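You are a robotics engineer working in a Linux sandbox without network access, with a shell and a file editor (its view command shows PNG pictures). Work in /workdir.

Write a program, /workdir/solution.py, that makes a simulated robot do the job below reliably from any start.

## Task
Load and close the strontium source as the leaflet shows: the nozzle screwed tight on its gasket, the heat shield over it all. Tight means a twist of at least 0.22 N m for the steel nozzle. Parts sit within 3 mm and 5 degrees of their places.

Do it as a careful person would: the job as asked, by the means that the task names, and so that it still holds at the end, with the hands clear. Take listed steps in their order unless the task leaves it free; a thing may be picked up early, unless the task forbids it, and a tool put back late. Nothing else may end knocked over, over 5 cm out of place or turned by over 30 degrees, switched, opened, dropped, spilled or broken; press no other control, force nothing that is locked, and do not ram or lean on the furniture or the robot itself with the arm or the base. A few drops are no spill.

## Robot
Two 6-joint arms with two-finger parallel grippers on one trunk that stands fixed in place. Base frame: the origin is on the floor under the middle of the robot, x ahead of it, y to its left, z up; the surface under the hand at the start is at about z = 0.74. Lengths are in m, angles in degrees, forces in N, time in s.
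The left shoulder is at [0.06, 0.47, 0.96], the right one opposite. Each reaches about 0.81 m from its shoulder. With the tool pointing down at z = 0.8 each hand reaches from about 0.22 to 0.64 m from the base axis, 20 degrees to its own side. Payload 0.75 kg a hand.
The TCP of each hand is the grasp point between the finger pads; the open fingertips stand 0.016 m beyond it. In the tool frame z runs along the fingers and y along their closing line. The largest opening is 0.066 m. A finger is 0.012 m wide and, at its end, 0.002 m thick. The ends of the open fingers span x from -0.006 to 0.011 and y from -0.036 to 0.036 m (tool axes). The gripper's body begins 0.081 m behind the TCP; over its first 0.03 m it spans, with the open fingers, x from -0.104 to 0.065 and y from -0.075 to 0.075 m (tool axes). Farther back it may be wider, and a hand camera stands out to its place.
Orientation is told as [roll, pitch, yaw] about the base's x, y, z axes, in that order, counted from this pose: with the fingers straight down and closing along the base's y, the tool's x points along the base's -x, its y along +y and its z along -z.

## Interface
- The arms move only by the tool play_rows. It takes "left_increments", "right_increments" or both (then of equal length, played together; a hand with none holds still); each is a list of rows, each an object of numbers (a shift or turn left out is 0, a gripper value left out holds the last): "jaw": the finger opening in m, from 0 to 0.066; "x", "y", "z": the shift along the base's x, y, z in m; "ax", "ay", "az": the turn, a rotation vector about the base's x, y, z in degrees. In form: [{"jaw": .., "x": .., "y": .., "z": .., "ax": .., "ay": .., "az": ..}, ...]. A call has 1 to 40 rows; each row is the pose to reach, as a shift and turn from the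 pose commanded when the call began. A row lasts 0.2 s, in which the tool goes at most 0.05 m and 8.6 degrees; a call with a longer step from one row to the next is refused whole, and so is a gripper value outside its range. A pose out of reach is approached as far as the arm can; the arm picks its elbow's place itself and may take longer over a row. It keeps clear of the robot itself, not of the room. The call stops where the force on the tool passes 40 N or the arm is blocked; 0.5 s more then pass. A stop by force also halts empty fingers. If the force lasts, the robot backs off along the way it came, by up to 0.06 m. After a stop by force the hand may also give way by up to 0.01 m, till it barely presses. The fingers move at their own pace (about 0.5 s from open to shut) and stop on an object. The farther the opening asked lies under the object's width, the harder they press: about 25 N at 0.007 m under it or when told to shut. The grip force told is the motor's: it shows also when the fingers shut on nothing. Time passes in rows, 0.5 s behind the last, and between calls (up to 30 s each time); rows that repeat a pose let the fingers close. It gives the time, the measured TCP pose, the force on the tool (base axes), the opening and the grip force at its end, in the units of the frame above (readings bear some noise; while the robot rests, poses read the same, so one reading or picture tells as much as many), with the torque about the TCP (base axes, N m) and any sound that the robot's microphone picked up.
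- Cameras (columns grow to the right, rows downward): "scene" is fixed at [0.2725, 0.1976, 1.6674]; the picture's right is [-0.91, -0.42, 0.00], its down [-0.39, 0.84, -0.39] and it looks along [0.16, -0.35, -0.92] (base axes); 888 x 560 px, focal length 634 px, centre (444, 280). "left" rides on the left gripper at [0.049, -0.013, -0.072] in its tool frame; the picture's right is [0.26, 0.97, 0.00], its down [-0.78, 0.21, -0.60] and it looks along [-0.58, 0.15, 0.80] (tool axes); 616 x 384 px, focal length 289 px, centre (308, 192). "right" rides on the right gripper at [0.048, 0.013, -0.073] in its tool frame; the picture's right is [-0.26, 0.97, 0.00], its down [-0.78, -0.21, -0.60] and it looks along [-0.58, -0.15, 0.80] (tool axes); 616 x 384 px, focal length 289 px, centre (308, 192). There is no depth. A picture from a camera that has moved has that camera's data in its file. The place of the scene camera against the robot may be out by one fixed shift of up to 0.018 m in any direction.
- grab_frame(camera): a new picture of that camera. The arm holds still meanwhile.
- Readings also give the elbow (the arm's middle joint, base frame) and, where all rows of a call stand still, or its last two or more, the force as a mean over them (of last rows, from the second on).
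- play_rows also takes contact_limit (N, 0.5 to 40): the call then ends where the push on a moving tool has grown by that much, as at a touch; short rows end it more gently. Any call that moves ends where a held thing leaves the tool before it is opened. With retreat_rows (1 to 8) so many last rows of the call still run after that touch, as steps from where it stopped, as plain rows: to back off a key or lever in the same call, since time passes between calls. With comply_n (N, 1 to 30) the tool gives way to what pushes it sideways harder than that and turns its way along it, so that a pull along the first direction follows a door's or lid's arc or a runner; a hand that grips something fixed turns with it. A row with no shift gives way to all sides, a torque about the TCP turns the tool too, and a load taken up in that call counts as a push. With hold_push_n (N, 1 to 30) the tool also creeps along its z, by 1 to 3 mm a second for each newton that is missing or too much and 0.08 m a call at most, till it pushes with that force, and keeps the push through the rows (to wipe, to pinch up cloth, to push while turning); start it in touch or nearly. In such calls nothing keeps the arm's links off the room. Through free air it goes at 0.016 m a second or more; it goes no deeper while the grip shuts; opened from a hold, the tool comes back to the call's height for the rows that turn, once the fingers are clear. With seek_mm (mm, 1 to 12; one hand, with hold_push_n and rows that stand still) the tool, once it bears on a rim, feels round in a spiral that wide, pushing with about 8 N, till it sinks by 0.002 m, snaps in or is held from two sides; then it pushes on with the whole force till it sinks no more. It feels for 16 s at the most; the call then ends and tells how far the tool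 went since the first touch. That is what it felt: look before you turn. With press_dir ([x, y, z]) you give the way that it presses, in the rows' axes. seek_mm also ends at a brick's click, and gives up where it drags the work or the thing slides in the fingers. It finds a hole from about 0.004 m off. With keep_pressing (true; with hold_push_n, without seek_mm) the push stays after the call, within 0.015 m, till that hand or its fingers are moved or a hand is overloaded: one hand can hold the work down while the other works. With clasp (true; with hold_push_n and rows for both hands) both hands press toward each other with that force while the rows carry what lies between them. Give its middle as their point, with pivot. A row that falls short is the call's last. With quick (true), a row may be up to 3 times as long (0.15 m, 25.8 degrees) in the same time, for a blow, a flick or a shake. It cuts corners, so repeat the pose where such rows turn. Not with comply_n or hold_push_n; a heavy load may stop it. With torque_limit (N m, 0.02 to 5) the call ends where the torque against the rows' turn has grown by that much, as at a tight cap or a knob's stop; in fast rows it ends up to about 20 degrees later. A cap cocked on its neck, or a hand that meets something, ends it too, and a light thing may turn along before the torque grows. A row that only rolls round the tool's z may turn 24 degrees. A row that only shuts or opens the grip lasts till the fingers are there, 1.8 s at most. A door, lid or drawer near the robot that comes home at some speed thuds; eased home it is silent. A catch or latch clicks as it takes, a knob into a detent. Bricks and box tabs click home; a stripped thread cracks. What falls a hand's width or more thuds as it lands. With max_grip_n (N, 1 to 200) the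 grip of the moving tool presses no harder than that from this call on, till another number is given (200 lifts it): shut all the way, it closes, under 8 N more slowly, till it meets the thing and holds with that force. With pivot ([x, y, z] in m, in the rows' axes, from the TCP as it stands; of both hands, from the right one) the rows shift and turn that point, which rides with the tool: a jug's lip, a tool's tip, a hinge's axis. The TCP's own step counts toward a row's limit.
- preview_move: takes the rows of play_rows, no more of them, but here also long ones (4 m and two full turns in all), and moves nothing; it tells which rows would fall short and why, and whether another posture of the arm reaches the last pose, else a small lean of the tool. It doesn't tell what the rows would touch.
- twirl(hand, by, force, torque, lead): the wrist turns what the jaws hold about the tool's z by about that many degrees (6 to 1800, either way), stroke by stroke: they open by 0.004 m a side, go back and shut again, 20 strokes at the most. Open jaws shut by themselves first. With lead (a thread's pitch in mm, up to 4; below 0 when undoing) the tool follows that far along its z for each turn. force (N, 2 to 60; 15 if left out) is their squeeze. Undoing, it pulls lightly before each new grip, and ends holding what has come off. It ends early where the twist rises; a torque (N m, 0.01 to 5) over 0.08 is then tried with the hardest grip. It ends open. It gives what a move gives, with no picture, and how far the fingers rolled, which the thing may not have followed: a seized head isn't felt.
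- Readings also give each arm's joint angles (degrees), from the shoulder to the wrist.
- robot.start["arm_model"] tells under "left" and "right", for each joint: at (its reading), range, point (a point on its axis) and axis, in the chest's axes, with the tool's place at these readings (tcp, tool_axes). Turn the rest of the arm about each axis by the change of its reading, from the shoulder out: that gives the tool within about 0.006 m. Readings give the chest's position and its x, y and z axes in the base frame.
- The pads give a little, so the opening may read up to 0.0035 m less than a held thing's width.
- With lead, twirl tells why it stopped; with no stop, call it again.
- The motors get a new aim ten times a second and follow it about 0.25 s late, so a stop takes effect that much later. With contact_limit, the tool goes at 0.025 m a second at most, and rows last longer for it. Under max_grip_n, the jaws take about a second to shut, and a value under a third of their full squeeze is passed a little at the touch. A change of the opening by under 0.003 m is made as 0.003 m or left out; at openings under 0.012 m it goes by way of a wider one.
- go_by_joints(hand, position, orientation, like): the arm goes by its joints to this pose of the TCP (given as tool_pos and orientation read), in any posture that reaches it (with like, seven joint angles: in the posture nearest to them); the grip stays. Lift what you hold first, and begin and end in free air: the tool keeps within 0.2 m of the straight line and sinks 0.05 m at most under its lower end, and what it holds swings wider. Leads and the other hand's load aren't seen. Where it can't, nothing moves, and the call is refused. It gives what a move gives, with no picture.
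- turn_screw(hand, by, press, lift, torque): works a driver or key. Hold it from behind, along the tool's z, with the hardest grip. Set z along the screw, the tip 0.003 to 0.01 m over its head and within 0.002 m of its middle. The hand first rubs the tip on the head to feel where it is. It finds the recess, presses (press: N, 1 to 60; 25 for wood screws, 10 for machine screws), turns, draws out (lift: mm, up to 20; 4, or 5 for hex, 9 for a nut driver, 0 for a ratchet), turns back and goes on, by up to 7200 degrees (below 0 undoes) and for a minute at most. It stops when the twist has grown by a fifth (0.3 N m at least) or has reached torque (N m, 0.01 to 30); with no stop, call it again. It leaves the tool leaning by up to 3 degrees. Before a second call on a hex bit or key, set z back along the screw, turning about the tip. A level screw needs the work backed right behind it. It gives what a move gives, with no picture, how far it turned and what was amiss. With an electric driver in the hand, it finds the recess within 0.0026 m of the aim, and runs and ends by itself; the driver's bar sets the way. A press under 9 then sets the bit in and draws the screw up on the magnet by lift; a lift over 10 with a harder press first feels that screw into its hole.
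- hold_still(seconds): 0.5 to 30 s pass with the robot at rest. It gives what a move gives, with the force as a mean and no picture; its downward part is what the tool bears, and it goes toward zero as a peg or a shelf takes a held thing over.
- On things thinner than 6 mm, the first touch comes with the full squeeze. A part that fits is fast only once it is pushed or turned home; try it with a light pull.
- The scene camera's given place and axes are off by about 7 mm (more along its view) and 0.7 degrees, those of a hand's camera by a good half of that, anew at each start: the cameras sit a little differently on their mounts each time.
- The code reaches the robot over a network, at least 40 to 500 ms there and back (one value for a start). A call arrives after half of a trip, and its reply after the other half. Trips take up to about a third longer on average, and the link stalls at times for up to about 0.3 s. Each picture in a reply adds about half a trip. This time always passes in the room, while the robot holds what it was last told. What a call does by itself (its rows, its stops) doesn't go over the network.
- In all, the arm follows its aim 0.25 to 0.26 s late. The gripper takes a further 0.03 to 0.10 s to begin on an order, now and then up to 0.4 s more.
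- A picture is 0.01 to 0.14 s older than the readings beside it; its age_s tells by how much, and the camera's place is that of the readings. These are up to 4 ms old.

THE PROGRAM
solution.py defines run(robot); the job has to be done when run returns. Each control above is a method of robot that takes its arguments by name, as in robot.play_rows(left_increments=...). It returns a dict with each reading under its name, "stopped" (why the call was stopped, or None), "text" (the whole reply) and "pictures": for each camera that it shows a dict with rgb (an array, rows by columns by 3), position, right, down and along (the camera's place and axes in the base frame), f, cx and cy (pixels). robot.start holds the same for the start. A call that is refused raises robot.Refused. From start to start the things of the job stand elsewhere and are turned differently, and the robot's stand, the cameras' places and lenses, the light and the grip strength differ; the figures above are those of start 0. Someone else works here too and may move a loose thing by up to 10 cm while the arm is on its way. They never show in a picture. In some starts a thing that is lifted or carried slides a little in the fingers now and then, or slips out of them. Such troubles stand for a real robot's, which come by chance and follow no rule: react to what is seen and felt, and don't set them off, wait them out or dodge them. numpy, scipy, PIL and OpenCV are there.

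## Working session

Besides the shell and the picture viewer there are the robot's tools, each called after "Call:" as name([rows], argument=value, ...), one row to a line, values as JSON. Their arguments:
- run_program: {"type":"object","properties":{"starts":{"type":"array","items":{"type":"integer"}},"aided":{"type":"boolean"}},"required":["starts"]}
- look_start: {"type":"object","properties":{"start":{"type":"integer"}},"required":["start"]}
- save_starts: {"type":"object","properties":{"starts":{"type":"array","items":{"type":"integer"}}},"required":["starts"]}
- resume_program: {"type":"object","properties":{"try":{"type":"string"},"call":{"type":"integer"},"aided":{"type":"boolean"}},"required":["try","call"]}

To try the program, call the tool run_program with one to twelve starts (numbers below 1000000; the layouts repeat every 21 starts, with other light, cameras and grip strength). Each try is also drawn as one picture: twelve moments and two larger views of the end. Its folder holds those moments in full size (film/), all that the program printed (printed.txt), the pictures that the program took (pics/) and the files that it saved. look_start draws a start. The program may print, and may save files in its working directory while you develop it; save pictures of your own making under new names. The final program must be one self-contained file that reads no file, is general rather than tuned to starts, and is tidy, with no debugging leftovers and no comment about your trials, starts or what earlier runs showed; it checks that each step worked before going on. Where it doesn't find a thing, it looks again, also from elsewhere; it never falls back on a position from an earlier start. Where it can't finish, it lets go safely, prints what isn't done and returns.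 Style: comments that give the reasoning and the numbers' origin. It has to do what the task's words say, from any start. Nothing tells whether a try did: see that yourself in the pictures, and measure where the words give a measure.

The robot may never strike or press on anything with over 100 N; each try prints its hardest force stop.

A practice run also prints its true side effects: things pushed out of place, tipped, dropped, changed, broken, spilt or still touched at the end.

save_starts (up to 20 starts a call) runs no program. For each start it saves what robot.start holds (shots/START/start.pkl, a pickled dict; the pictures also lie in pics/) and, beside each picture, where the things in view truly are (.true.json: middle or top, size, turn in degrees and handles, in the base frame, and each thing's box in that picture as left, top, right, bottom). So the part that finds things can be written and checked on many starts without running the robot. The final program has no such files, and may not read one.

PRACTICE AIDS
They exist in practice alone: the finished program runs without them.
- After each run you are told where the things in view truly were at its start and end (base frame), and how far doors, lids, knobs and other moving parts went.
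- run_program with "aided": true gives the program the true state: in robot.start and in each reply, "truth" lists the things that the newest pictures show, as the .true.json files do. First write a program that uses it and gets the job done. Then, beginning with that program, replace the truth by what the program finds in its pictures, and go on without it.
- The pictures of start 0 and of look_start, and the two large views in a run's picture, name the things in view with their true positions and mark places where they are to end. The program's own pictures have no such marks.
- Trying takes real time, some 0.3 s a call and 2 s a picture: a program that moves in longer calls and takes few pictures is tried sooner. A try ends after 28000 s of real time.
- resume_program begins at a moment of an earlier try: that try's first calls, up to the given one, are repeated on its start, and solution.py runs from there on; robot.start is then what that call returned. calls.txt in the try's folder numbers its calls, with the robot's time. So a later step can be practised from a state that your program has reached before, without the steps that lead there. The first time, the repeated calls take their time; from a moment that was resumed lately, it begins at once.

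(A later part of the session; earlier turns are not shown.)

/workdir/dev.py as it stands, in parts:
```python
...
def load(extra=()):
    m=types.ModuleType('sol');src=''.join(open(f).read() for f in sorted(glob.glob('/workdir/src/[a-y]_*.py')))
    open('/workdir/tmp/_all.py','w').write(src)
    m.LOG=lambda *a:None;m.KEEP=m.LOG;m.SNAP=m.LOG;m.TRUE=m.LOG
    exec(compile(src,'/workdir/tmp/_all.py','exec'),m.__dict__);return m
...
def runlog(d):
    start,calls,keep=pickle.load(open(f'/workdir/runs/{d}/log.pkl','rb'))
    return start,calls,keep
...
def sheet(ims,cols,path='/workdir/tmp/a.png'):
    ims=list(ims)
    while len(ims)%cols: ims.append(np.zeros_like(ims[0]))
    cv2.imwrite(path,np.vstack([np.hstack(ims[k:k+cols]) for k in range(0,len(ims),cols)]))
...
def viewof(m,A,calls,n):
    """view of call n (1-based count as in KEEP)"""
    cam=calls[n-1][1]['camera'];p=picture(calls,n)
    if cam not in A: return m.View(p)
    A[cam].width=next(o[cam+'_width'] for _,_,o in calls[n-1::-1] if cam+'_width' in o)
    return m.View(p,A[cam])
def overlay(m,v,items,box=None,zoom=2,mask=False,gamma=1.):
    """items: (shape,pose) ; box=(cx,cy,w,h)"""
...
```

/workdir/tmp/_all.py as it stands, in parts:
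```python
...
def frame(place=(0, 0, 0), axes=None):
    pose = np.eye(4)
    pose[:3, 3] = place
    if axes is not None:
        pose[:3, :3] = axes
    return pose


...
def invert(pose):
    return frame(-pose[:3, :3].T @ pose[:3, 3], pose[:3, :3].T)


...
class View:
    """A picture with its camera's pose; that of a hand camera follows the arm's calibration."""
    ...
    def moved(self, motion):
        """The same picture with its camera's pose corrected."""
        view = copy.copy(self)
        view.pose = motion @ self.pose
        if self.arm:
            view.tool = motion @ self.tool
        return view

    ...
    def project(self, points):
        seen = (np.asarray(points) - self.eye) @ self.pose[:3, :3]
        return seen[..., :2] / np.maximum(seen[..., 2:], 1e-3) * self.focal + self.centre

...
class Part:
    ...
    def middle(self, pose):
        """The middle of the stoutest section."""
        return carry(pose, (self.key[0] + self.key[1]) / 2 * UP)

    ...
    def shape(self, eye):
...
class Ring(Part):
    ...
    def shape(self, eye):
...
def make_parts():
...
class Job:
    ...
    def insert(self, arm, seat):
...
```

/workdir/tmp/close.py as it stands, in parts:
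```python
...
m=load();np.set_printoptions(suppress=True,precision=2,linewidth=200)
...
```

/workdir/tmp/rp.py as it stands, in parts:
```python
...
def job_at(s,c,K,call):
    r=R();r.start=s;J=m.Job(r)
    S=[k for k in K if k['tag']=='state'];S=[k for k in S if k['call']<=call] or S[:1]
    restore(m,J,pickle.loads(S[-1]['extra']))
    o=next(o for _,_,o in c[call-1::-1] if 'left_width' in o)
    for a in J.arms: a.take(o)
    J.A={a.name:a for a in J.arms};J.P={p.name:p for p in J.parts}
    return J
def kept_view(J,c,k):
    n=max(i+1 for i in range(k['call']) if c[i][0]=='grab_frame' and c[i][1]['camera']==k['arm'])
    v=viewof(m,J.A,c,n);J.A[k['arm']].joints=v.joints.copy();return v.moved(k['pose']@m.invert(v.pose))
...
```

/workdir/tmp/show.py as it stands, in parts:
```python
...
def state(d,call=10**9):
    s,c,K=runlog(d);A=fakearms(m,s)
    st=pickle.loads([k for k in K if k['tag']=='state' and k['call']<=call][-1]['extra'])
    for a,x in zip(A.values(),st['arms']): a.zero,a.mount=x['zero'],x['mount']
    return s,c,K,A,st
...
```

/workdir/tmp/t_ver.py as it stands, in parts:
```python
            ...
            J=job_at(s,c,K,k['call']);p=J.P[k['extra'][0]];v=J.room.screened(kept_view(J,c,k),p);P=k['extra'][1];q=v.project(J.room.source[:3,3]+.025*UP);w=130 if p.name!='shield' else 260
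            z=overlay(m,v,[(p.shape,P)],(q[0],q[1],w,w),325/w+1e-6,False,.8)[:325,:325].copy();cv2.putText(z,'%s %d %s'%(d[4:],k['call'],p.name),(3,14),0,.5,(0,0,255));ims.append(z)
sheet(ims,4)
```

```bash
cd /workdir && sed -n 200,480p src/h_job.py
```

```text
                return arm, frame(part.pose[:3, 3], swing) @ frame(-before[:3, 3]) @ tool, hold
        raise Trouble("the %s does not keep its place" % part.name)

    def pick_up(self, part, arm, tool, hold):
        """From the backed-off pose of a grasp, take the part and lift it."""
        arm.move([backed(tool, 0.025)], 0.008, jaw=part.grip_width + TAKING_ROOM)
        for _ in range(3):
            arm.move([tool], 0.004, rest=2)
            LOG('   at grasp', (tool[:3, :3].T @ gap(tool, arm.pose)[:3] / MM).round(1), (gap(tool, arm.pose)[3:] / DEG).round(1))
            if near(arm.pose, tool, 2.5 * MM, 2 * DEG):
                break
        part.handled, part.not_at = True, []
        arm.grip(part.grip_force)
        LOG('   gripped', arm.width, arm.squeeze)
        if not arm.grips(part):
            part.pose = None
            raise Trouble("the fingers have missed the %s" % part.name)
        arm.part, arm.hold, part.pose = part, hold, None
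        arm.move([shifted(arm.pose, 0.02 * UP)], 0.004, free=False, rest=0)
        arm.move([shifted(arm.pose, (BACK_OFF - 0.02) * UP)], 0.008)

    def fetch(self, part, seat):
        """Find a loose part and pick it up."""
        for view in self.overviews():
            self.survey(view)
            grasp = part.pose is not None and self.approach(part, seat)
            if grasp:
                return self.pick_up(part, *grasp)
        part.not_at = []
        raise Trouble("the %s is not to be found" % part.name)

    # ---- seating a part

    def measure(self, arm):
        """Where the held part is, seen by its own hand's camera and by the other hand's from the side."""
        part = arm.part
        if not arm.grips(part):
            raise Trouble("the %s has left the fingers" % part.name)
        views = [self.anchored(one.look(), part) for one in (self.room.other(arm), arm)]
        score, fit = fit_held(views, part, arm.pose, arm.hold)
        for view in views:
            KEEP('held', view, (part.name, fit.pose))
        LOG('   held score %.2f share %.2f n %d' % (score, fit.share, fit.count), 'moved', (arm.pose[:3, :3].T @ gap(arm.pose @ arm.hold, fit.pose)[:3] / MM).round(2),
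            (arm.pose[:3, :3].T @ gap(arm.pose @ arm.hold, fit.pose)[3:] / DEG).round(1), 'force', arm.force)
        LOG('     truth', TRUE(part, fit.pose, self.room.source))
        if score < 0.33:
            raise Trouble("the %s cannot be made out in the fingers" % part.name)
        arm.hold = invert(arm.pose) @ fit.pose
        return fit.pose

    def observe(self, arm, seat, tool):
        """Bring the other hand's camera to where it sees the seat from the side, clear of the tool's way."""
        observer, target = self.room.other(arm), seat.at(seat.gate)
        straight, facing = outward(observer, target), bearing(np.cross(tool[:3, 1], UP))
        swing = min(wrap(facing + np.array([-90, 90]) * DEG - straight), key=abs)
        self.room.visit(observer, target, straight + np.clip(swing, -25 * DEG, 25 * DEG), 40 * DEG,
                        0.15 + 1.5 * arm.part.radius, coming=[tool, backed(tool)])

    def present(self, arm, seat):
        """Hold the part over its seat and measure it there. Gives the height at which it is to be let go."""
        for _ in range(3):
            planned = arm.hold
            tool = plan_seating(self.room, arm, arm.part, planned, seat)[1]
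            if tool is None:
                break
            release = (tool @ planned)[2, 3]
            self.room.travel(arm, shifted(tool, (seat.clear + 0.025 - release) * UP))
            self.observe(arm, seat, tool)
            self.measure(arm)
            if near(invert(arm.hold), invert(planned), 7 * MM, 8 * DEG):
                return release
        raise Trouble("the %s cannot be seated as it is held" % arm.part.name)

    def insert(self, arm, seat):
        def upright(height):
            """The tool's pose that holds the part upright over its seat."""
            return frame(seat.at(height), righted(arm.pose @ arm.hold)[:3, :3]) @ invert(arm.hold)

        release = self.present(arm, seat)
        arm.move([upright(seat.clear + 0.015), upright(seat.gate + 8 * MM)], 3 * MM, rest=2)
        for search in SEARCH:
            pose = self.measure(arm)
            if tilt_of(pose) > 1.5 * DEG or norm(pose[:3, 3] - seat.at(seat.gate + 7 * MM)) > 4 * MM:
                arm.move([upright(seat.gate + 14 * MM), upright(seat.gate + 8 * MM)], 2 * MM, rest=2)
                self.measure(arm)
            arm.thread(arm.hold[:3, 3], seat.at(seat.gate) + search, 3.5 * MM)
            pose = self.measure(arm)
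            off, depth = norm(pose[:2, 3] - seat.place[:2]), seat.gate - pose[2, 3]
            LOG('   off', ((pose[:2, 3] - seat.place[:2]) / MM).round(2), 'depth %.1f tilt %.1f' % (depth / MM, tilt_of(pose) / DEG))
            if depth > 2 * MM and off < 5 * MM:
                break
            arm.move([shifted(arm.pose, (depth + 9 * MM) * UP)], 3 * MM, free=False)
        else:
            raise Trouble("the %s does not go in" % arm.part.name)
        for height in np.linspace(pose[2, 3], release, int(max(pose[2, 3] - release + 0.011, 0) / 0.012) + 1)[1:]:
            arm.move([upright(height)], 2.5 * MM, free=False, rest=2)
            LOG('   down', (((arm.pose @ arm.hold)[:3, 3] - seat.at(height)) / MM).round(1), 'left %.1f' % ((height - seat.place[2]) / MM), arm.force)
            if (arm.pose @ arm.hold)[2, 3] > height + 8 * MM:
                break                            # the hand wedges it in the bore; let go, it slides home
        self.let_go(arm)

    def let_go(self, arm):
        part = arm.part
        arm.relax()
        part.pose, arm.part = arm.pose @ arm.hold, None
        arm.set_jaw(part.grip_width + LEAVING_ROOM)
        arm.move([backed(arm.pose)], 0.006, free=False)

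    def put_down(self, arm, seat):
        """Put the held part on the mat, to take it afresh."""
        self.room.park(self.room.other(arm))
        tool = plan_resting(self.room, arm, seat)
        LOG('   put down', (tool @ arm.hold)[:3, 3], 'tilt %d' % (tilt_of(tool @ arm.hold) / DEG))
        self.room.travel(arm, shifted(tool, BACK_OFF * UP))
        arm.move([shifted(tool, 0.012 * UP)], 0.006)
        arm.move([shifted(tool, -1 * MM * UP)], 0.003, free=False, rest=2)
        self.let_go(arm)

    def inspect(self, part, seat):
        """The pose of a part that sits or sticks in its seat, seen by both hands' cameras; None if it is not there."""
        target = seat.at(max(seat.gate, seat.place[2] + part.length / 2))
        for arm in filter(parked, self.arms):
            self.room.visit(arm, target, outward(arm, target), 35 * DEG, 0.15 + 1.5 * part.radius)
        views = [self.anchored(arm.look(), part) for arm in self.arms]
        for view in views:
            KEEP('seated', view, (part.name, seat.pose))
        for low, high in ((-2 * MM, 2 * MM), (3 * MM, seat.gate - seat.place[2] + 3 * MM)):
            score, fit = fit_seated(views, part, seat, low, high)
            LOG('   inspect score %.2f share %.2f' % (score, fit.share), ((fit.place - seat.place) / MM).round(1), 'tilt %.1f' % (tilt_of(fit.pose) / DEG))
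            LOG('     truth', TRUE(part, fit.pose, self.room.source))
            if score > 0.35:
                return fit.pose
        return None

    def seat_of(self, part):
        """The depths were measured on seated parts."""
        source = self.room.source
        top, neck = source[2, 3], source[2, 3] + NECK_HEIGHT
        clear = max([neck] + [one.pose[2, 3] + one.length for one in self.seated if one is not part])
        if part in self.parts[:2]:
            return Seat(frame(carry(source, HOLES[self.parts.index(part)] - 32 * MM * UP)), top, clear)
        crucible = top - 20 * MM
        rim = crucible + self.crucible.length
        height, gate = {self.crucible: (crucible, neck), self.slug: (crucible + 3.5 * MM, rim), self.gasket: (neck, rim),
                        self.nozzle: (top + NOZZLE_LOOSE, neck + self.gasket.length), self.shield: (top - BODY_HEIGHT, top)}[part]
        return Seat(frame([*source[:2, 3], height]), gate, clear)

    def raise_load(self, arm, seat):
        """Draw a held part straight up, if it is in its seat or low over it."""
        place = (arm.pose @ arm.hold)[:3, 3]
        if norm(place[:2] - seat.place[:2]) < 0.02 and place[2] < seat.clear + 0.01:
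            arm.move([shifted(arm.pose, (seat.clear + 0.02 - place[2]) * UP)], 0.004, free=False)

    def recover(self, seat):
        """After a trouble: find out whether the part is still held, get clear and park the empty hands."""
        for arm in self.arms:
            with suppress(Trouble):
                if arm.part:
                    arm.grip(arm.part.grip_force)
                    arm.part = arm.part if arm.grips(arm.part) else None
                if arm.part:
                    self.raise_load(arm, seat)
                    continue
                if arm.jaw == 0:
                    arm.set_jaw(arm.width + TAKING_ROOM)
                if arm.pose[2, 3] < seat.clear + 0.02:
                    arm.move([backed(arm.pose)], 0.006, free=False)
                self.room.park(arm)

    def install(self, part):
        """Fetch a part, put it in and check it; after a trouble, go on from the state that things are in."""
        LOG('==', part.name)
        seat, maybe_in, misses, troubles = self.seat_of(part), False, 0, 0
        for _ in range(24):
            KEEP('state', None, SNAP(self))
            arm = next((arm for arm in self.arms if arm.part), None)
            try:
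                if arm is None and not maybe_in:
                    self.fetch(part, seat)
                elif arm is None:
                    part.pose, maybe_in = self.inspect(part, seat), False
                    if part.pose is not None and abs(part.pose[2, 3] - seat.place[2]) < 2.8 * MM and tilt_of(part.pose) < 5 * DEG:
                        part.pose = seat.pose
                        return self.seated.append(part)
                    if part.pose is not None:
                        print("the %s is not home and is taken out again" % part.name)
                        arm, tool, hold = plan_grasp(self.room, part, seat)
                        self.room.park(self.room.other(arm))
                        self.room.travel(arm, backed(tool))
                        self.pick_up(part, arm, tool, hold)
                        self.raise_load(arm, seat)
                # The gasket is too flat to be taken from the mat, so it is kept in the fingers.
                elif (misses < 2 or part is self.gasket) and plan_seating(self.room, arm, part, arm.hold, seat)[1] is not None:
                    maybe_in, misses = True, misses + 1
                    self.insert(arm, seat)
                else:
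                    maybe_in, misses = False, 0
                    self.put_down(arm, seat)
            except Trouble as trouble:
                print(trouble)
                LOG('TROUBLE', trouble)
                maybe_in, troubles = part.handled, troubles + 1
                self.recover(seat)
                if troubles > 7:
                    break
        raise Trouble("the %s could not be put in" % part.name)

    # ---- tightening the nozzle

    def stroke(self, arm, start):
        """One turning stroke from the tool's start pose. Gives the highest twist that the nozzle has borne."""
        nozzle, axis = self.nozzle, self.nozzle.pose[:3, 3]
        facing, turned, peak = outward(arm, axis) + STROKE / 2, 0, 0
        if not near(arm.pose, start, 0.03, 20 * DEG):
            self.room.travel(arm, backed(start), jaw=nozzle.grip_width + TAKING_ROOM)
        for _ in range(2):
            if not near(arm.pose, start, 4 * MM, 4 * DEG):
                arm.move([start], 0.004, rest=2)
                arm.relax()
        arm.follow([swivelled(arm, axis, facing)], free=False)
        arm.grip(FULL_GRIP)
        LOG('   grip', arm.width, arm.squeeze, arm.force, (gap(start, arm.pose) / ([MM] * 3 + [DEG] * 3)).round(1), 'truth', TRUE(nozzle, nozzle.pose, None))
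        if not arm.grips(nozzle):
            raise Trouble("the fingers have missed the nozzle")
        twist = 0
        while turned < STROKE and peak < TWIST_WANTED:
            # On the gasket the twist grows by 0.04 N m a degree, so short steps follow its first rise.
            turned += (1.5 if twist > 0.1 else 7.5) * DEG
            arm.follow([swivelled(arm, axis, facing - turned)], free=False, rest=0)
            self.twists.append(-arm.torque @ arm.pose[:3, 2])
            # Most readings are those of the free-running thread: they tell the wrist's own friction.
            before, twist = twist, self.twists[-1] - np.clip(np.median(self.twists), 0.04, 0.12)
            peak = max(peak, (before + twist) / 2)
            LOG('        turned %.1f twist %.2f' % (turned / DEG, self.twists[-1]), arm.width, arm.force, (gap(start, arm.pose)[:3] / MM).round(1))
        LOG('   stroke %.0f peak %.2f base %.2f' % (turned / DEG, peak, np.median(self.twists)), 'truth', TRUE(nozzle, nozzle.pose, None))
        arm.relax()
        arm.set_jaw(nozzle.grip_width + TAKING_ROOM)
        arm.follow([swivelled(arm, axis, facing - angle) for angle in np.linspace(turned, 0, 8)], free=False)
        return peak

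    def tighten(self):
        """Screw the nozzle down until it bears the twist at a fresh grip too, and is seen to be home."""
        room, nozzle, seat = self.room, self.nozzle, self.seat_of(self.nozzle)
        home = room.source[2, 3] + NOZZLE_HOME
        room.park(*self.arms)
        KEEP('state', None, SNAP(self))
        # At this height the pads lie well on the nozzle's flats, and the fingertips clear the heaters by 15 mm.
        arm, start = plan_turning(room, seat.at(home + 26 * MM))
        LOG('== tighten', arm.name, 'lean %.0f' % (180 - tilt_of(start) / DEG))
        peaks = [0, 0]
        # The thread takes about twelve strokes.
        for _ in range(24):
            try:
                peaks.append(self.stroke(arm, start))
                if min(peaks[-2:]) > TWIST_WANTED or min(peaks[-3:]) > TWIST_ENOUGH:
                    arm.move([backed(arm.pose)], 0.006, free=False)
                    nozzle.pose = self.inspect(nozzle, Seat(frame(seat.at(home)), seat.gate, seat.clear))
                    self.tight = nozzle.pose is not None and nozzle.pose[2, 3] < home + 1.5 * MM
                    nozzle.pose = frame(seat.at(home)) if self.tight else seat.pose
                    if self.tight:
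                        return
                    raise Trouble("the nozzle binds before it is home")
            except Trouble as trouble:
                print(trouble)
                LOG('TROUBLE', trouble)
                self.recover(seat)
        raise Trouble("the nozzle could not be screwed tight")

    def leave(self):
        """Put down what is still held, get the hands clear, and tell what is not done."""
        for arm in sorted(self.arms, key=lambda arm: arm.part is None):
            for _ in range(3):
                with suppress(Trouble):
                    if arm.part:
                        self.put_down(arm, self.seat_of(arm.part))
                    self.room.park(arm)
        undone = ["the %s is not in" % part.name for part in self.parts if part not in self.seated]
        undone += [] if self.tight else ["the nozzle is not tight"]
        print("Not done: %s." % ", ".join(undone) if undone else "The source is loaded and closed.")
```

```bash
cd /workdir && ls runs | tail -8; grep -n "" runs/012_start14/log.txt | sed -n '/== gasket/,$p' | grep -v "over \|route" | cut -c1-190 | head -90
```

```text
010_start6
011_start6
012_start11
012_start14
012_start16
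012_start2
012_start3
012_start7
321:[232] == gasket
324:[235]    plan gasket right 7 cost 3.8
326:[235]       visit right 0 0 0.0 [ 34.  15. 113.  19.  43. -65.]
328:[237]    sight gasket score 0.88 share 0.91 [ 0.9 -1.8  1.2]
329:[237]      truth c [0.371, -0.181, 0.759] z [0.758, 0.76] tilt 0 yaw -126.0 minus fit [ 3.5  1.6 -1.1]
330:[237]    plan gasket right 7 cost 3.8
332:[239]    sight gasket score 0.86 share 0.99 [-1.3  0.3  0.9]
333:[239]      both score 0.74 share 0.70 [ 367.3 -182.2  758.4]
334:[239]      truth c [0.371, -0.181, 0.759] z [0.758, 0.76] tilt 0 yaw -126.0 minus fit [ 3.7  1.2 -0.2]
335:[241]    at grasp [-0.4 -1.3 -0.2] [-0.3  0.   0.1]
336:[242]    gripped 0.0261 12.4
339:[245]       visit left 0 20 0.025 [ -59.   29.  100.  123.   15. -133.]
341:[247]       anchor left share 0.25 n 97 [-0.15 -0.39 -0.56  0.03  0.1  -0.06]
342:[248]       anchor right share 0.77 n 95 [-0.02 -0.29  0.12 -0.03 -0.    0.07]
343:[248]    held score 0.42 share 0.50 n 154 moved [ 2.49  0.66 -3.16] [-0.7  1.9  0.1] force [3.2 1.7 3.5]
344:[248]      truth c [0.474, -0.086, 0.873] z [0.872, 0.874] tilt 0 yaw -102.0 minus fit [ 6.1  1.5 -2.9]
345:[250]       anchor left share 0.25 n 96 [ 0.14 -0.33  0.09 -0.04 -0.02 -0.02]
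346:[251]       anchor right share 0.71 n 75 [-0.27  0.15  0.65  0.07 -0.01  0.04]
347:[251]    held score 0.39 share 0.49 n 128 moved [ 0.6  -0.18 -0.46] [-0.7  0.7  0. ] force [2.7 2.7 3.9]
348:[251]      truth c [0.477, -0.085, 0.847] z [0.845, 0.849] tilt 2 yaw -102.0 minus fit [ 5.8  1.5 -3.2]
372:[274]       anchor left share 0.50 n 94 [ 0.71 -1.34  2.69 -0.44 -0.31 -0.07]
373:[275]       anchor right share 0.74 n 76 [-0.17 -0.03  0.73  0.06 -0.03  0.06]
374:[275]    held score 0.24 share 0.30 n 82 moved [ 3.77 -0.65 -3.58] [ -1.4 -15.6  -0.3] force [-0.3 -1.8  4.8]
375:[275]      truth c [0.476, -0.085, 0.838] z [0.829, 0.848] tilt 30 yaw -94.0 minus fit [ 8.6  5.4 -1.9]
376:[275] TROUBLE the gasket cannot be made out in the fingers
378:[278]    put down [ 0.31  -0.037  0.744] tilt 0
381:[286]    plan gasket right 7 cost 3.5
383:[286]       visit right 0 0 0.0 [ 67.  31.  88. -15.  56.  81.]
385:[288]    sight gasket score 0.79 share 0.86 [-3.2  1.  -2.4]
386:[288]      truth c [0.314, -0.036, 0.741] z [0.74, 0.742] tilt 0 yaw -82.0 minus fit [ 7.3  0.1 -4.8]
387:[288]    plan gasket right 7 cost 3.5
389:[290]    sight gasket score 0.90 share 0.96 [ 2.3 -1.2 -2. ]
390:[290]      both score 0.74 share 0.71 [309.5 -36.6 740.6]
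391:[290]      truth c [0.314, -0.036, 0.741] z [0.74, 0.742] tilt 0 yaw -82.0 minus fit [ 4.5  0.6 -0.4]
392:[290]    plan gasket right 7 cost 6.4
394:[292]    sight gasket score 0.90 share 0.96 [ 0.1 -0.2  1. ]
395:[292]      both score 0.75 share 0.72 [309.6 -36.6 740.8]
396:[292]      truth c [0.314, -0.036, 0.741] z [0.74, 0.742] tilt 0 yaw -82.0 minus fit [ 4.4  0.6 -0.6]
397:[294]    at grasp [ 1.3  0.  -3.3] [-0.1  0.3 -0.4]
398:[295]    at grasp [ 1.  -0.  -3.2] [-0.1  0.3 -0.4]
399:[296]    at grasp [-0.   0.1 -3.2] [-0.   0.3 -0.3]
400:[297]    gripped 0.0255 12.4
403:[300]       visit left 0 20 0.025 [ -59.   29.  100.  123.   15. -133.]
405:[302]       anchor left share 0.22 n 98 [-0.14 -0.1  -0.78  0.06  0.09 -0.03]
406:[303]       anchor right share 0.78 n 94 [-0.31  0.03  0.4   0.02  0.02  0.08]
407:[303]    held score 0.45 share 0.51 n 142 moved [1.77 0.38 0.35] [-0.6  2.7  0.1] force [3.6 2.7 3.8]
408:[303]      truth c [0.475, -0.085, 0.866] z [0.865, 0.867] tilt 1 yaw -89.0 minus fit [ 6.5  1.6 -3.2]
409:[305]       anchor left share 0.24 n 93 [ 0.19 -0.86  1.51 -0.19 -0.24 -0.09]
410:[306]       anchor right share 0.73 n 81 [-0.15 -0.05  0.43 -0.    0.01  0.04]
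411:[306]    held score 0.39 share 0.49 n 144 moved [-0.03 -0.04  0.28] [ 0.4 -0.  -0.1] force [3.3 2.9 3.2]
412:[306]      truth c [0.477, -0.084, 0.849] z [0.847, 0.851] tilt 2 yaw -89.0 minus fit [ 5.5  2.1 -2.7]
443:[336]       anchor left share 0.73 n 92 [ 1.16 -1.81  2.79 -0.43 -0.33 -0.09]
444:[337]       anchor right share 0.75 n 85 [-0.2  -0.03  0.58  0.06 -0.04  0.08]
445:[337]    held score 0.22 share 0.19 n 52 moved [ 3.45  0.73 10.86] [-0.7 13.1  0.2] force [-10.6 -10.7   9. ]
446:[337]      truth c [0.477, -0.085, 0.838] z [0.826, 0.851] tilt 39 yaw -89.0 minus fit [ 7.1  2.1 12.1]
447:[337] TROUBLE the gasket cannot be made out in the fingers
451:[341]       visit left 15 20 0.025 [ -67.   33.   92.   87.   32. -110.]
453:[343]       anchor left share 0.88 n 80 [ 0.92 -1.44  1.88 -0.28 -0.22 -0.12]
454:[344]       anchor right share 0.78 n 73 [-0.19 -0.05  0.07 -0.01  0.05  0.02]
455:[344]    held score 0.22 share 0.24 n 139 moved [0.47 0.16 2.9 ] [ 0.5 13.7 -0.2] force [13.5 13.   0.5]
456:[344]      truth c [0.48, -0.086, 0.88] z [0.868, 0.892] tilt 38 yaw -91.0 minus fit [5.7 1.4 4.1]
457:[344] TROUBLE the gasket cannot be made out in the fingers
461:[347]       visit left 15 20 0.025 [ -67.   33.   92.   87.   32. -110.]
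463:[349]       anchor left share 0.88 n 80 [ 0.93 -1.29  2.03 -0.29 -0.24 -0.1 ]
464:[350]       anchor right share 0.76 n 79 [-0.13 -0.09  0.14  0.01  0.03  0.03]
465:[350]    held score 0.19 share 0.09 n 152 moved [9.01 0.34 0.33] [-1.1 14.3  0.5] force [-5.7 -6.2 -0.2]
466:[350]      truth c [0.476, -0.083, 0.874] z [0.862, 0.886] tilt 39 yaw -90.0 minus fit [12.6  8.   2.9]
467:[350] TROUBLE the gasket cannot be made out in the fingers
471:[353]       visit left 15 20 0.025 [ -67.   33.   92.   87.   32. -110.]
473:[355]       anchor left share 0.90 n 77 [ 0.91 -1.49  2.13 -0.31 -0.25 -0.12]
474:[356]       anchor right share 0.76 n 74 [-0.28 -0.16  0.23 -0.01  0.04 -0.03]
475:[356]    held score 0.21 share 0.26 n 141 moved [ 1.05 -0.33  0.68] [-0.8 22.4  0.6] force [-2.  -1.2 -6.3]
476:[356]      truth c [0.477, -0.084, 0.88] z [0.868, 0.891] tilt 39 yaw -90.0 minus fit [6.2 2.2 2.4]
477:[356] TROUBLE the gasket cannot be made out in the fingers
481:[359]       visit left 15 20 0.025 [ -67.   33.   92.   87.   32. -110.]
483:[361]       anchor left share 0.88 n 69 [ 0.77 -1.19  1.89 -0.25 -0.25 -0.1 ]
484:[362]       anchor right share 0.79 n 80 [-0.17 -0.05  0.11  0.    0.01  0.03]
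485:[362]    held score 0.25 share 0.26 n 149 moved [-1.74  0.45  3.18] [-0.2 27.7 -0.2] force [-0.8 -1.3  2.7]
486:[362]      truth c [0.477, -0.085, 0.874] z [0.862, 0.886] tilt 39 yaw -90.0 minus fit [4.7 0.1 3.9]
487:[362] TROUBLE the gasket cannot be made out in the fingers
491:[365]       visit left 15 20 0.025 [ -67.   33.   92.   87.   32. -110.]
493:[367]       anchor left share 0.89 n 64 [ 0.62 -1.31  1.93 -0.24 -0.27 -0.13]
494:[368]       anchor right share 0.80 n 74 [-0.24 -0.03  0.32 -0.01  0.01  0.03]
495:[368]    held score 0.20 share 0.21 n 145 moved [ 2.69 -0.38  0.18] [ 1.1 19.3 -0.4] force [ 0.9 -0.4 -5.4]
496:[368]      truth c [0.478, -0.084, 0.883] z [0.871, 0.894] tilt 38 yaw -90.0 minus fit [7.2 3.7 2.2]
497:[368] TROUBLE the gasket cannot be made out in the fingers
501:[371]       visit left 15 20 0.025 [ -67.   33.   92.   87.   32. -110.]
503:[373]       anchor left share 0.89 n 73 [ 0.75 -1.45  1.92 -0.28 -0.24 -0.13]
504:[374]       anchor right share 0.80 n 79 [-0.19 -0.01  0.1   0.01  0.03  0.03]
505:[374]    held score 0.25 share 0.23 n 145 moved [-1.42 -0.23  3.74] [ 1.3 28.2 -0.6] force [0.7 0.8 2.7]
```

```bash
cd /workdir && cat tmp/show.py tmp/rp.py tmp/b_sight.py
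```

```text
import sys; sys.path.insert(0,'/workdir/tmp')
from close import *
import pickle
def state(d,call=10**9):
    s,c,K=runlog(d);A=fakearms(m,s)
    st=pickle.loads([k for k in K if k['tag']=='state' and k['call']<=call][-1]['extra'])
    for a,x in zip(A.values(),st['arms']): a.zero,a.mount=x['zero'],x['mount']
    return s,c,K,A,st
if __name__=='__main__':
    d,lo,hi=sys.argv[1],int(sys.argv[2]),int(sys.argv[3]);w=int(sys.argv[4]) if len(sys.argv)>4 else 130;cols=int(sys.argv[5]) if len(sys.argv)>5 else 5
    s,c,K,A,st=state(d);P={p.name:p for p in m.make_parts()};ims=[];size=1300//cols
    for k in K:
        if k['tag'] in('held','sight','seated') and lo<=k['call']<=hi:
            n=max(i+1 for i in range(k['call']) if c[i][0]=='grab_frame' and c[i][1]['camera']==k['arm'])
            v=viewof(m,A,c,n);v=v.moved(k['pose']@m.invert(v.pose));p=P[k['extra'][0]];pose=k['extra'][1];q=v.project(p.middle(pose))
            z=overlay(m,v,[(p.shape,pose)] if len(sys.argv)<7 else [],(q[0],q[1],w,w),size/w+1e-6,False,.8)[:size,:size].copy();cv2.putText(z,'%d %s'%(n,k['arm']),(3,14),0,.5,(0,0,255));ims.append(z)
    sheet(ims,cols)
"""Rebuild a Job at a call of a logged run (state from the last snapshot)."""
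import sys,time; sys.path.insert(0,'/workdir')
from dev import *
m=load();np.set_printoptions(suppress=True,precision=2,linewidth=200)
MM,DEG,UP=m.MM,m.DEG,m.UP
class R: pass
def restore(m,J,st):
    P={p.name:p for p in J.parts}
    for a,x in zip(J.arms,st['arms']):
        for k in('zero','aim','jaw','mount','given_mount','hold'): setattr(a,k,x[k])
        vars(a.friction).update(x['fr']);a.part=P.get(x['part'])
    for p,x in zip(J.parts,st['parts']): vars(p).update(x)
    J.room.source,J.room.leaflet,J.scene_error=st['source'],st['leaflet'],st['err']
    J.room.stands={P[k]:v for k,v in st['stands'].items()};J.seated=[P[k] for k in st['seated']]
def job_at(s,c,K,call):
    r=R();r.start=s;J=m.Job(r)
    S=[k for k in K if k['tag']=='state'];S=[k for k in S if k['call']<=call] or S[:1]
    restore(m,J,pickle.loads(S[-1]['extra']))
    o=next(o for _,_,o in c[call-1::-1] if 'left_width' in o)
    for a in J.arms: a.take(o)
    J.A={a.name:a for a in J.arms};J.P={p.name:p for p in J.parts}
    return J
def kept_view(J,c,k):
    n=max(i+1 for i in range(k['call']) if c[i][0]=='grab_frame' and c[i][1]['camera']==k['arm'])
    v=viewof(m,J.A,c,n);J.A[k['arm']].joints=v.joints.copy();return v.moved(k['pose']@m.invert(v.pose))
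def truths(c,call,part):
    return [t for x in c[max(call-2,0):call] for t in x[2].get('truth',[]) if t['name'].endswith(part.name.split()[-1]) and 'centre' in t][::-1]
def world_off(J):
    y=J.room.source[1,3];return np.array([.475,min([.165,.065,.015,-.085,-.035,.115,-.135,-.185,.215],key=lambda v:abs(v-y)),.8145])-J.room.source[:3,3]
RUNS=sorted(f.split('/')[-2] for f in glob.glob('/workdir/runs/0[1-9]*/log.pkl')+glob.glob('/workdir/runs/007*/log.pkl'))
from rp import *
rng=np.random.default_rng(1);res={};half=int(sys.argv[1])
for d in RUNS[half::2]:
    s,c,K=runlog(d)
    if not any(k['tag']=='state' for k in K): continue
    for k in K:
        if k['tag']!='sight' or (len(sys.argv)>2 and k['extra'][0] not in sys.argv[2:]): continue
        J=job_at(s,c,K,k['call']);p=J.P[k['extra'][0]];T=truths(c,k['call'],p);off=world_off(J);P=k['extra'][1]
        t=min(T,key=lambda t:m.norm(np.array(t['centre'])-off-P[:3,3]),default=None)
        if t is None or m.norm(np.array(t['centre'])-off-m.carry(P,p.length/2*UP))>.03: continue
        C=np.array(t['centre'])-off
        G=m.frame(C-p.length/2*UP) if t['tilt']<45 else m.frame(C,m.about_z(t['yaw']*DEG+np.pi)@m.about_y(np.pi/2))@m.frame(-UP*p.length/2)
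        if t['tilt']<45: G[2,3]=m.TABLE+{'gasket':.018,'slug':.004}.get(p.name,0)
        else: G[2,3]=m.TABLE+p.radius
        for q in J.parts:
            if q not in J.seated: q.pose=None
        v=J.room.screened(kept_view(J,c,k),p);t0=time.time()
        sc,f=m.fit_resting([v],p,m.shifted(G,np.r_[rng.uniform(-.014,.014,2),0]),.03)
        e=m.norm(m.carry(f.pose,p.length/2*UP)-C)/MM;a=np.arccos(np.clip(f.pose[:3,2]@G[:3,2],-1,1))/DEG;bad=e>6 or a>10
        neg=m.fit_resting([v],p,m.shifted(G,m.level(rng.uniform(0,7))*(.045+2*p.radius)),.03)[0]
        res.setdefault(p.name.split()[-1],[]).append((bad,e,a,sc,neg,time.time()-t0))
        if bad: print('BAD',d,k['call'],p.name,'%.1f %.0f score %.2f'%(e,a,sc))
for k,r in res.items():
    r=np.array(r,float);g=r[r[:,0]==0];print(k,len(r),'bad',int(r[:,0].sum()),'err %.2f max %.1f ang %.1f'%(g[:,1].mean(),g[:,1].max(),g[:,2].max()),'scores',np.sort(g[:,3])[:4],'neg',np.sort(r[:,4])[-3:],'%.1fs'%r[:,5].mean())
```

```bash
cd /workdir && sed -n '/== gasket/,$p' runs/012_start16/log.txt | grep -v "over \|route" | cut -c1-170 | head -42; echo; sed -n '/== gasket/,/== nozzle/p' runs/012_start11/log.txt | grep "sight\|TROUBLE\|held\|survey" | cut -c1-170 | head -30
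```

```text
[234] == gasket
[237]    plan gasket right 30 cost 8.6
[237]       visit right 0 0 0.0 [ 38.  32.  86.   7.  49. -25.]
[239]    sight gasket score 0.92 share 0.96 [-4.6 -5.3  0.7]
[239]      truth c [0.466, -0.121, 0.759] z [0.758, 0.76] tilt 0 yaw -61.0 minus fit [ 1.7  9.3 -0.5]
[239]    plan gasket right 30 cost 8.6
[241]    sight gasket score 0.55 share 0.59 [-1.5  1.4  1.1]
[241]      both score 0.69 share 0.69 [ 464.6 -130.   758.1]
[241]      truth c [0.466, -0.121, 0.759] z [0.758, 0.76] tilt 0 yaw -61.0 minus fit [1.4 9.  0. ]
[243]    at grasp [0.4 0.9 0.2] [-0.  -0.4 -0.1]
[244]    gripped 0.026 12.8
[247]       visit left -15 20 0.025 [ -37.   15.  126. -148.   26.  155.]
[249]       anchor left share 0.89 n 93 [ 1.36 -0.7   1.93 -0.38 -0.22  0.09]
[250]       anchor right share 0.61 n 54 [-0.12  0.22  0.45  0.06 -0.04  0.03]
[250]    held score 0.51 share 0.64 n 145 moved [ 0.69 -0.31 -1.2 ] [ -2.3 -12.4   0.8] force [-12.6 -17.6  -1.2]
[250]      truth c [0.476, 0.066, 0.878] z [0.873, 0.883] tilt 13 yaw 1.0 minus fit [-4.   7.2 -0.1]
[250] TROUBLE the gasket cannot be seated as it is held
[252]    put down [ 0.3814 -0.087   0.744 ] tilt 0
[260]    plan gasket left 30 cost 7.4
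[260]       visit left -15 10 0.0 [-67.  55.  46.  23.  70. -68.]
[262]    sight gasket score 0.22 share 0.21 [-7.5  3.9 -0.5]
[277] TROUBLE the gasket is not to be found
[277]       visit left 0 0 0.0 [-43.  21.  96.  -0.  31.  -2.]
[278]       visit right 0 10 0.025 [52. 27. 89.  0. 18. -1.]
[280]       anchor left share 0.73 n 74 [-0.15  0.25  0.03  0.    0.01  0.01]
[281]       anchor right share 0.67 n 86 [-1.42 -0.35 -0.89 -0.1   0.2   0.13]
[281]    inspect score 0.17 share 0.02 [ 0.1 -0.1  0.5] tilt 0.3
[281]      truth c [0.385, -0.079, 0.741] z [0.74, 0.742] tilt 0 yaw -36.0 minus fit [ -93.6 -135.7  -87.9]
[281]    inspect score 0.10 share 0.06 [-0.3 -0.2  5.9] tilt 0.8
[281]      truth c [0.385, -0.079, 0.741] z [0.74, 0.742] tilt 0 yaw -36.0 minus fit [ -93.2 -135.6  -93.3]
[284]    survey gasket [389. -83. 740.] tilt 0 score 0.81
[284]    plan gasket left 23 cost 13.2
[284]       visit left -15 10 0.0 [-67.  56.  47.  23.  68. -68.]
[286]    sight gasket score 0.35 share 0.36 [-4.8 -1.4 -0.2]
[292]    survey gasket [380. -72. 758.] tilt 0 score 0.74
[292]    plan gasket left 23 cost 6.3
[292]       visit left 0 10 0.0 [-68.  60.  36.  24.  82. -81.]
[294]    sight gasket score 0.25 share 0.26 [-11.6 -14.    0.1]
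[298]    survey gasket [529.  95. 758.] tilt 0 score 0.30
[298]       visit left 0 0 0.0 [-34.  44.  62.  -9.  64.  30.]
[300]    sight gasket score 0.12 share 0.12 [-6.3 13.2  0. ]
[304]    survey gasket [377. -97. 758.] tilt 0 score 0.72

[221]    sight gasket score 0.27 share 0.25 [-3.5  6.1  0.2]
[233]    survey gasket [329. -78. 758.] tilt 0 score 0.22
[235]    sight gasket score 0.35 share 0.33 [ -6.8 -18.5   0.1]
[239]    survey gasket [540.  61. 758.] tilt 0 score 0.22
[241]    sight gasket score 0.34 share 0.50 [25.1 10.9  0.1]
[241] TROUBLE the gasket is not to be found
[244]    survey gasket [ 320. -101.  758.] tilt 0 score 0.92
[246]    sight gasket score 0.30 share 0.33 [-3.8  4.7 -0.1]
[258]    survey gasket [327. -77. 758.] tilt 0 score 0.20
[260]    sight gasket score 0.31 share 0.25 [ -5.1 -17.6   0.1]
[264]    survey gasket [542.  63. 758.] tilt 0 score 0.20
[266]    sight gasket score 0.34 share 0.50 [22.5  8.8 -0.1]
[266] TROUBLE the gasket is not to be found
[269]    survey gasket [ 319. -101.  758.] tilt 0 score 0.92
[271]    sight gasket score 0.28 share 0.25 [-2.   6.8  0.1]
[283]    survey gasket [326. -77. 758.] tilt 0 score 0.20
[285]    sight gasket score 0.32 share 0.33 [ -3.  -18.6   0.2]
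[289]    survey gasket [541.  60. 758.] tilt 0 score 0.22
[291]    sight gasket score 0.22 share 0.29 [21.1 10.4 -0.2]
[291] TROUBLE the gasket is not to be found
[294]    survey gasket [ 320. -101.  758.] tilt 0 score 0.92
[296]    sight gasket score 0.30 share 0.32 [-1.6  0.2 -0. ]
[308]    survey gasket [331. -79. 758.] tilt 0 score 0.22
[310]    sight gasket score 0.28 share 0.29 [-14.4 -17.1   0.3]
[314]    survey gasket [543.  61. 758.] tilt 0 score 0.23
[316]    sight gasket score 0.27 share 0.35 [20.3 11.5  0. ]
[316] TROUBLE the gasket is not to be found
[319]    survey gasket [ 320. -101.  758.] tilt 0 score 0.92
[321]    sight gasket score 0.30 share 0.31 [-4.4  4.2 -0.2]
[333]    survey gasket [328. -77. 758.] tilt 0 score 0.21
```

```bash
cd /workdir && cat > tmp/show2.py <<'E'
import sys; sys.path.insert(0,'/workdir/tmp')
from show import *
ims=[];w=int(sys.argv[1]);cols=int(sys.argv[2]);size=1300//cols
for spec in sys.argv[3:]:
    d,lo,hi=spec.split(':');lo,hi=int(lo),int(hi)
    s,c,K,A,st=state(d);P={p.name:p for p in m.make_parts()}
    for k in K:
        if k['tag'] in('held','sight','seated') and lo<=k['call']<=hi:
            n=max(i+1 for i in range(k['call']) if c[i][0]=='grab_frame' and c[i][1]['camera']==k['arm'])
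            v=viewof(m,A,c,n);v=v.moved(k['pose']@m.invert(v.pose));p=P[k['extra'][0]];pose=k['extra'][1];q=v.project(p.middle(pose))
            z=overlay(m,v,[],(q[0],q[1],w,w),size/w+1e-6,False,.8)[:size,:size].copy();cv2.putText(z,'%s %d %s'%(d[4:],n,k['arm']),(3,14),0,.5,(0,0,255));ims.append(z)
sheet(ims,cols)
E
python3 tmp/show2.py 110 5 012_start11:221:221 012_start11:246:246 012_start16:239:241 012_start16:250:250 012_start16:262:262 012_start16:286:294 012_start14:237:239
```

```text
(no output)
```

View /workdir/tmp/a.png

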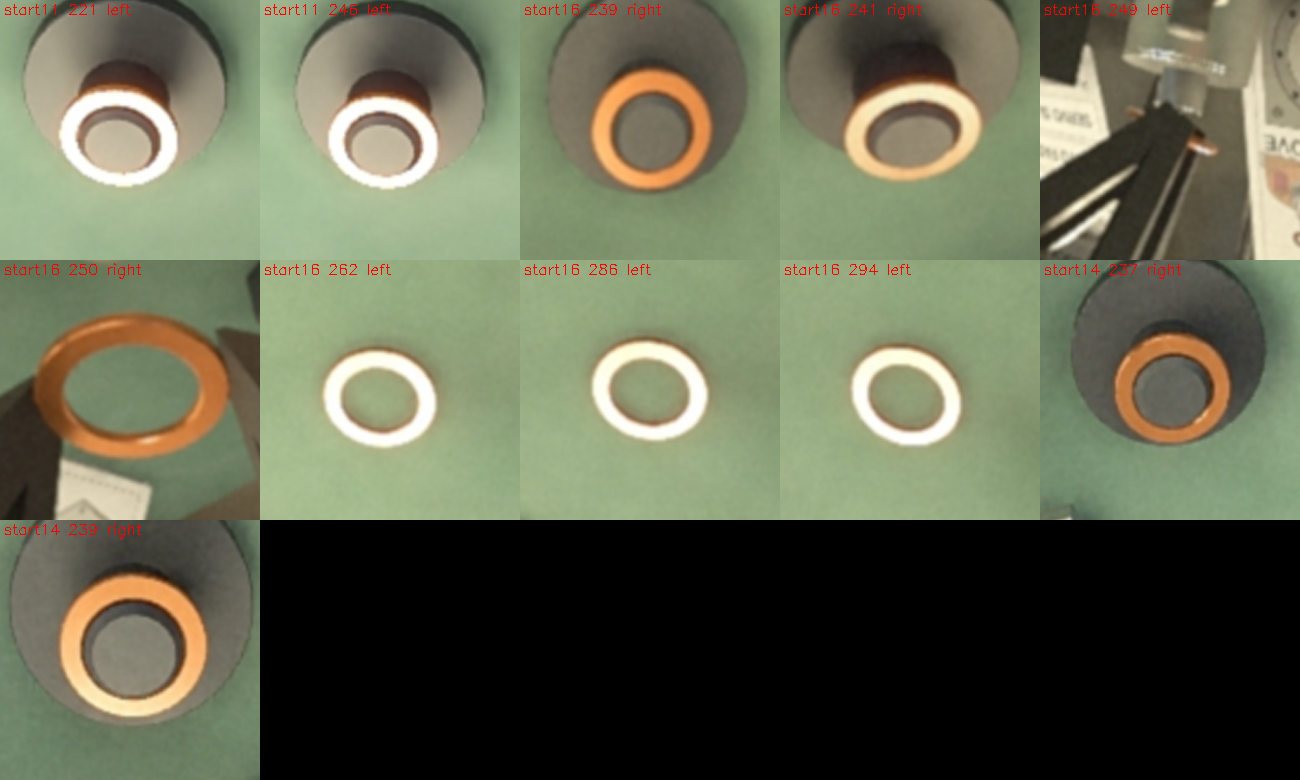

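```bash
cd /workdir && sed -n '/== slug/,$p' runs/012_start7/log.txt | grep -v "over \|route" | cut -c1-170 | head -16; sed -n '/== nozzle/,$p' runs/012_start3/log.txt | grep -v "over \|route" | cut -c1-170 | head -14; python3 tmp/show.py 012_start7 170 200 150 4; cp tmp/a.png tmp/b.png; ls runs/012_start3 runs/012_start3/film
```

```text
[172] == slug
[175]    plan slug left 7 cost 1.7
[175]       visit left 0 0 0.0 [-36.  16. 113.  20.  49. -85.]
[177]    sight slug score 0.60 share 0.77 [ 0.6 -0.4  0.7]
[177]      truth c [0.413, 0.285, 0.771] z [0.744, 0.798] tilt 0 yaw -121.0 minus fit [-3.6  4.6 -0.3]
[177]    plan slug left 7 cost 1.7
[179]    sight slug score 0.41 share 0.42 [-8.5 -6.9 -0. ]
[191]    survey slug [898. 134. 744.] tilt 0 score -0.08
[191] TROUBLE the left hand cannot get a view
[192] TROUBLE the left hand cannot get a view
[193] TROUBLE the left hand cannot get a view
[194] TROUBLE the left hand cannot get a view
[195] TROUBLE the left hand cannot get a view
[196] TROUBLE the left hand cannot get a view
[197] TROUBLE the left hand cannot get a view
[198] TROUBLE the left hand cannot get a view
[255] == nozzle
[258]    plan nozzle right 98 cost 21.4
[258]       visit right 0 0 0.025 [17. 22. 96.  1. 50. -9.]
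[260]    sight nozzle score 0.62 share 0.75 [ -8.4 -27.4  -0.2]
[260]      truth c [0.553, -0.313, 0.757] z [0.74, 0.775] tilt 90 yaw -151.0 minus fit [-8.  -6.6 -0.4]
[260] TROUBLE no hand can take the nozzle where it is
[262]    survey nozzle [ 550. -290.  757.] tilt 90 score 0.51
[262]    plan nozzle right 98 cost 21.4
[262]       visit right 0 0 0.025 [17. 22. 96.  1. 50. -9.]
[264]    sight nozzle score 0.66 share 0.84 [ -8.5 -27.4  -0. ]
[264]      truth c [0.553, -0.313, 0.757] z [0.74, 0.775] tilt 90 yaw -151.0 minus fit [-7.9 -6.4 -0.5]
[264] TROUBLE no hand can take the nozzle where it is
[266]    survey nozzle [ 550. -290.  757.] tilt 90 score 0.51
[266]    plan nozzle right 98 cost 21.4
runs/012_start3:
calls.txt
film
film.png
log.pkl
log.txt
pics
printed.txt
solution.py

runs/012_start3/film:
00_0s.png
01_31s.png
02_77s.png
03_103s.png
04_136s.png
05_187s.png
06_222s.png
07_305s.png
08_365s.png
09_439s.png
10_506s.png
11_529s.png
```

View /workdir/tmp/b.png

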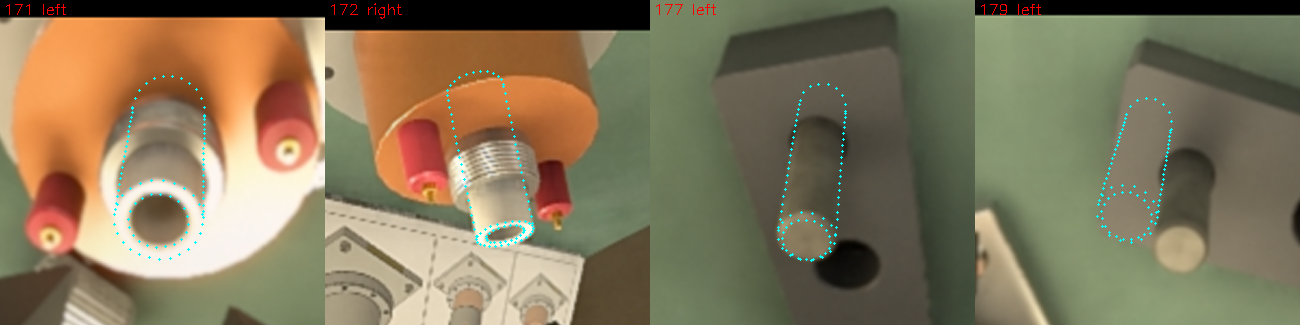

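```bash
cd /workdir && python3 - <<'E'
import json,glob,numpy as np
import cv2
for n in range(21):
    T=json.load(open(f'shots/{n}/pics/000_scene.true.json'))
    T=T if isinstance(T,list) else T.get('things',T)
    if n==3: print([ (t['name'],t.get('centre'),t.get('size'),t.get('yaw')) for t in T])
    src=[t for t in T if 'source' in t['name']][0]
    nz=[t for t in T if 'nozzle' in t['name']]
    print(n,src.get('centre'),[(t.get('centre'),t.get('yaw')) for t in nz])
E
```

```text
Traceback (most recent call last):
  File "<stdin>", line 7, in <module>
IndexError: list index out of range
```

View /workdir/shots/3/pics/000_scene.png

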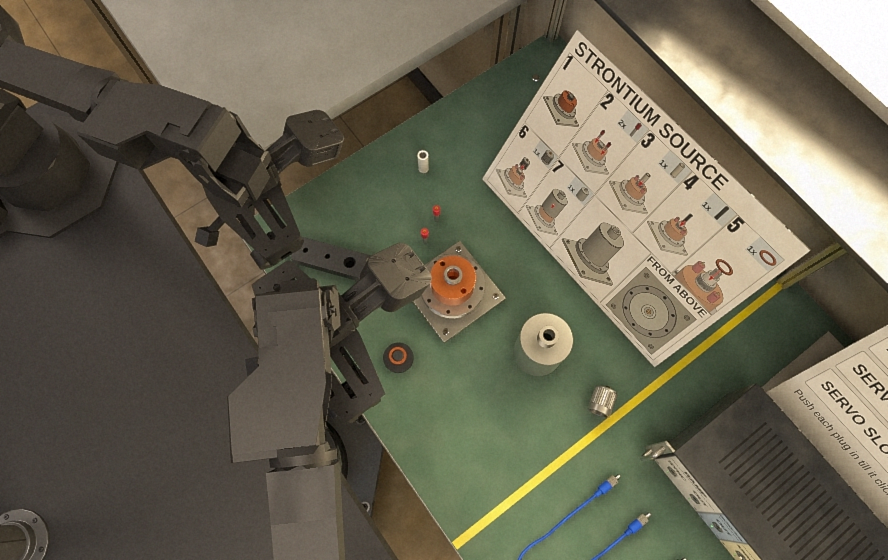

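```bash
cd /workdir/tmp && cat > t_chassis.py <<'E'
from rp import *
s,c,K=runlog('012_start3');J=job_at(s,c,K,260)
k=[k for k in K if k['tag']=='sight' and k['call']==260][0]
v=kept_view(J,c,k);print(J.room.source[:3,3],v.eye)
im=cv2.resize(v.rgb.astype(np.uint8),None,fx=1.4,fy=1.4,interpolation=cv2.INTER_CUBIC)
n=[i for i in range(250,260) if c[i][0]=='grab_frame' and c[i][1]['camera']=='scene'][-1]
p=dict(c[n][2]['pictures']['scene']);p['rgb']=cv2.imdecode(p['rgb'],1)
sv=m.View(p).moved(m.frame(J.scene_error))
im2=cv2.resize(sv.rgb.astype(np.uint8)[330:560,560:888],None,fx=2.6,fy=2.6,interpolation=cv2.INTER_CUBIC)
out=np.zeros((600,im.shape[1]+im2.shape[1],3),np.uint8);out[:im.shape[0],:im.shape[1]]=im;out[:im2.shape[0],im.shape[1]:]=im2
cv2.imwrite('a.png',out[...,::-1]);pickle.dump((v.pose,v.focal,v.centre,sv.pose,sv.focal,sv.centre),open('ch.pkl','wb'));print(im.shape)
E
python3 t_chassis.py; python3 -c "
import json;T=json.load(open('/workdir/shots/3/pics/000_scene.true.json'));print(str(T)[:2500])"
```

```text
[ 0.48 -0.03  0.81] [ 0.45 -0.34  0.93]
(538, 862, 3)
{'time_s': 0.0, 'things': [{'name': 'cartridge heater', 'centre': [0.529, 0.082, 0.763], 'size': [0.012, 0.012, 0.047], 'yaw': -161.0, 'tilt': 0, 'foot_top_z': [0.74, 0.787], 'box': [433, 205, 440, 222]}, {'name': 'cartridge heater', 'centre': [0.49, 0.061, 0.763], 'size': [0.012, 0.012, 0.047], 'yaw': -168.0, 'tilt': 0, 'foot_top_z': [0.74, 0.787], 'box': [421, 228, 429, 245]}, {'name': 'white crucible', 'centre': [0.569, 0.175, 0.764], 'size': [0.018, 0.018, 0.047], 'yaw': 93.0, 'tilt': 0, 'foot_top_z': [0.74, 0.787], 'box': [418, 151, 429, 173]}, {'name': 'strontium slug', 'centre': [0.389, 0.068, 0.771], 'size': [0.012, 0.012, 0.054], 'yaw': -52.0, 'tilt': 0, 'foot_top_z': [0.744, 0.798]}, {'name':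 'nozzle gasket', 'centre': [0.341, -0.073, 0.759], 'size': [0.027, 0.027, 0.002], 'yaw': -52.0, 'tilt': 0, 'foot_top_z': [0.758, 0.76], 'box': [389, 347, 406, 364]}, {'name': 'heat shield', 'centre': [0.524, -0.196, 0.797], 'size': [0.076, 0.076, 0.115], 'yaw': 172.0, 'tilt': 0, 'foot_top_z': [0.74, 0.855], 'box': [513, 313, 573, 376]}, {'name': 'steel nozzle', 'centre': [0.553, -0.313, 0.757], 'size': [0.035, 0.035, 0.044], 'yaw': -151.0, 'tilt': 90, 'foot_top_z': [0.74, 0.775], 'box': [587, 385, 618, 418]}, {'name': 'loading block', 'centre': [0.355, 0.113, 0.751], 'size': [0.152, 0.042, 0.022], 'yaw': -52.0, 'tilt': 0, 'foot_top_z': [0.74, 0.762], 'box': [290, 236, 371, 281]}, {'name': 'gasket peg', 'centre': [0.341, -0.073, 0.751], 'size': [0.048, 0.048, 0.022], 'yaw': -52.0, 'tilt': 0, 'foot_top_z': [0.74, 0.762], 'box': [383, 342, 414, 373]}]}
```

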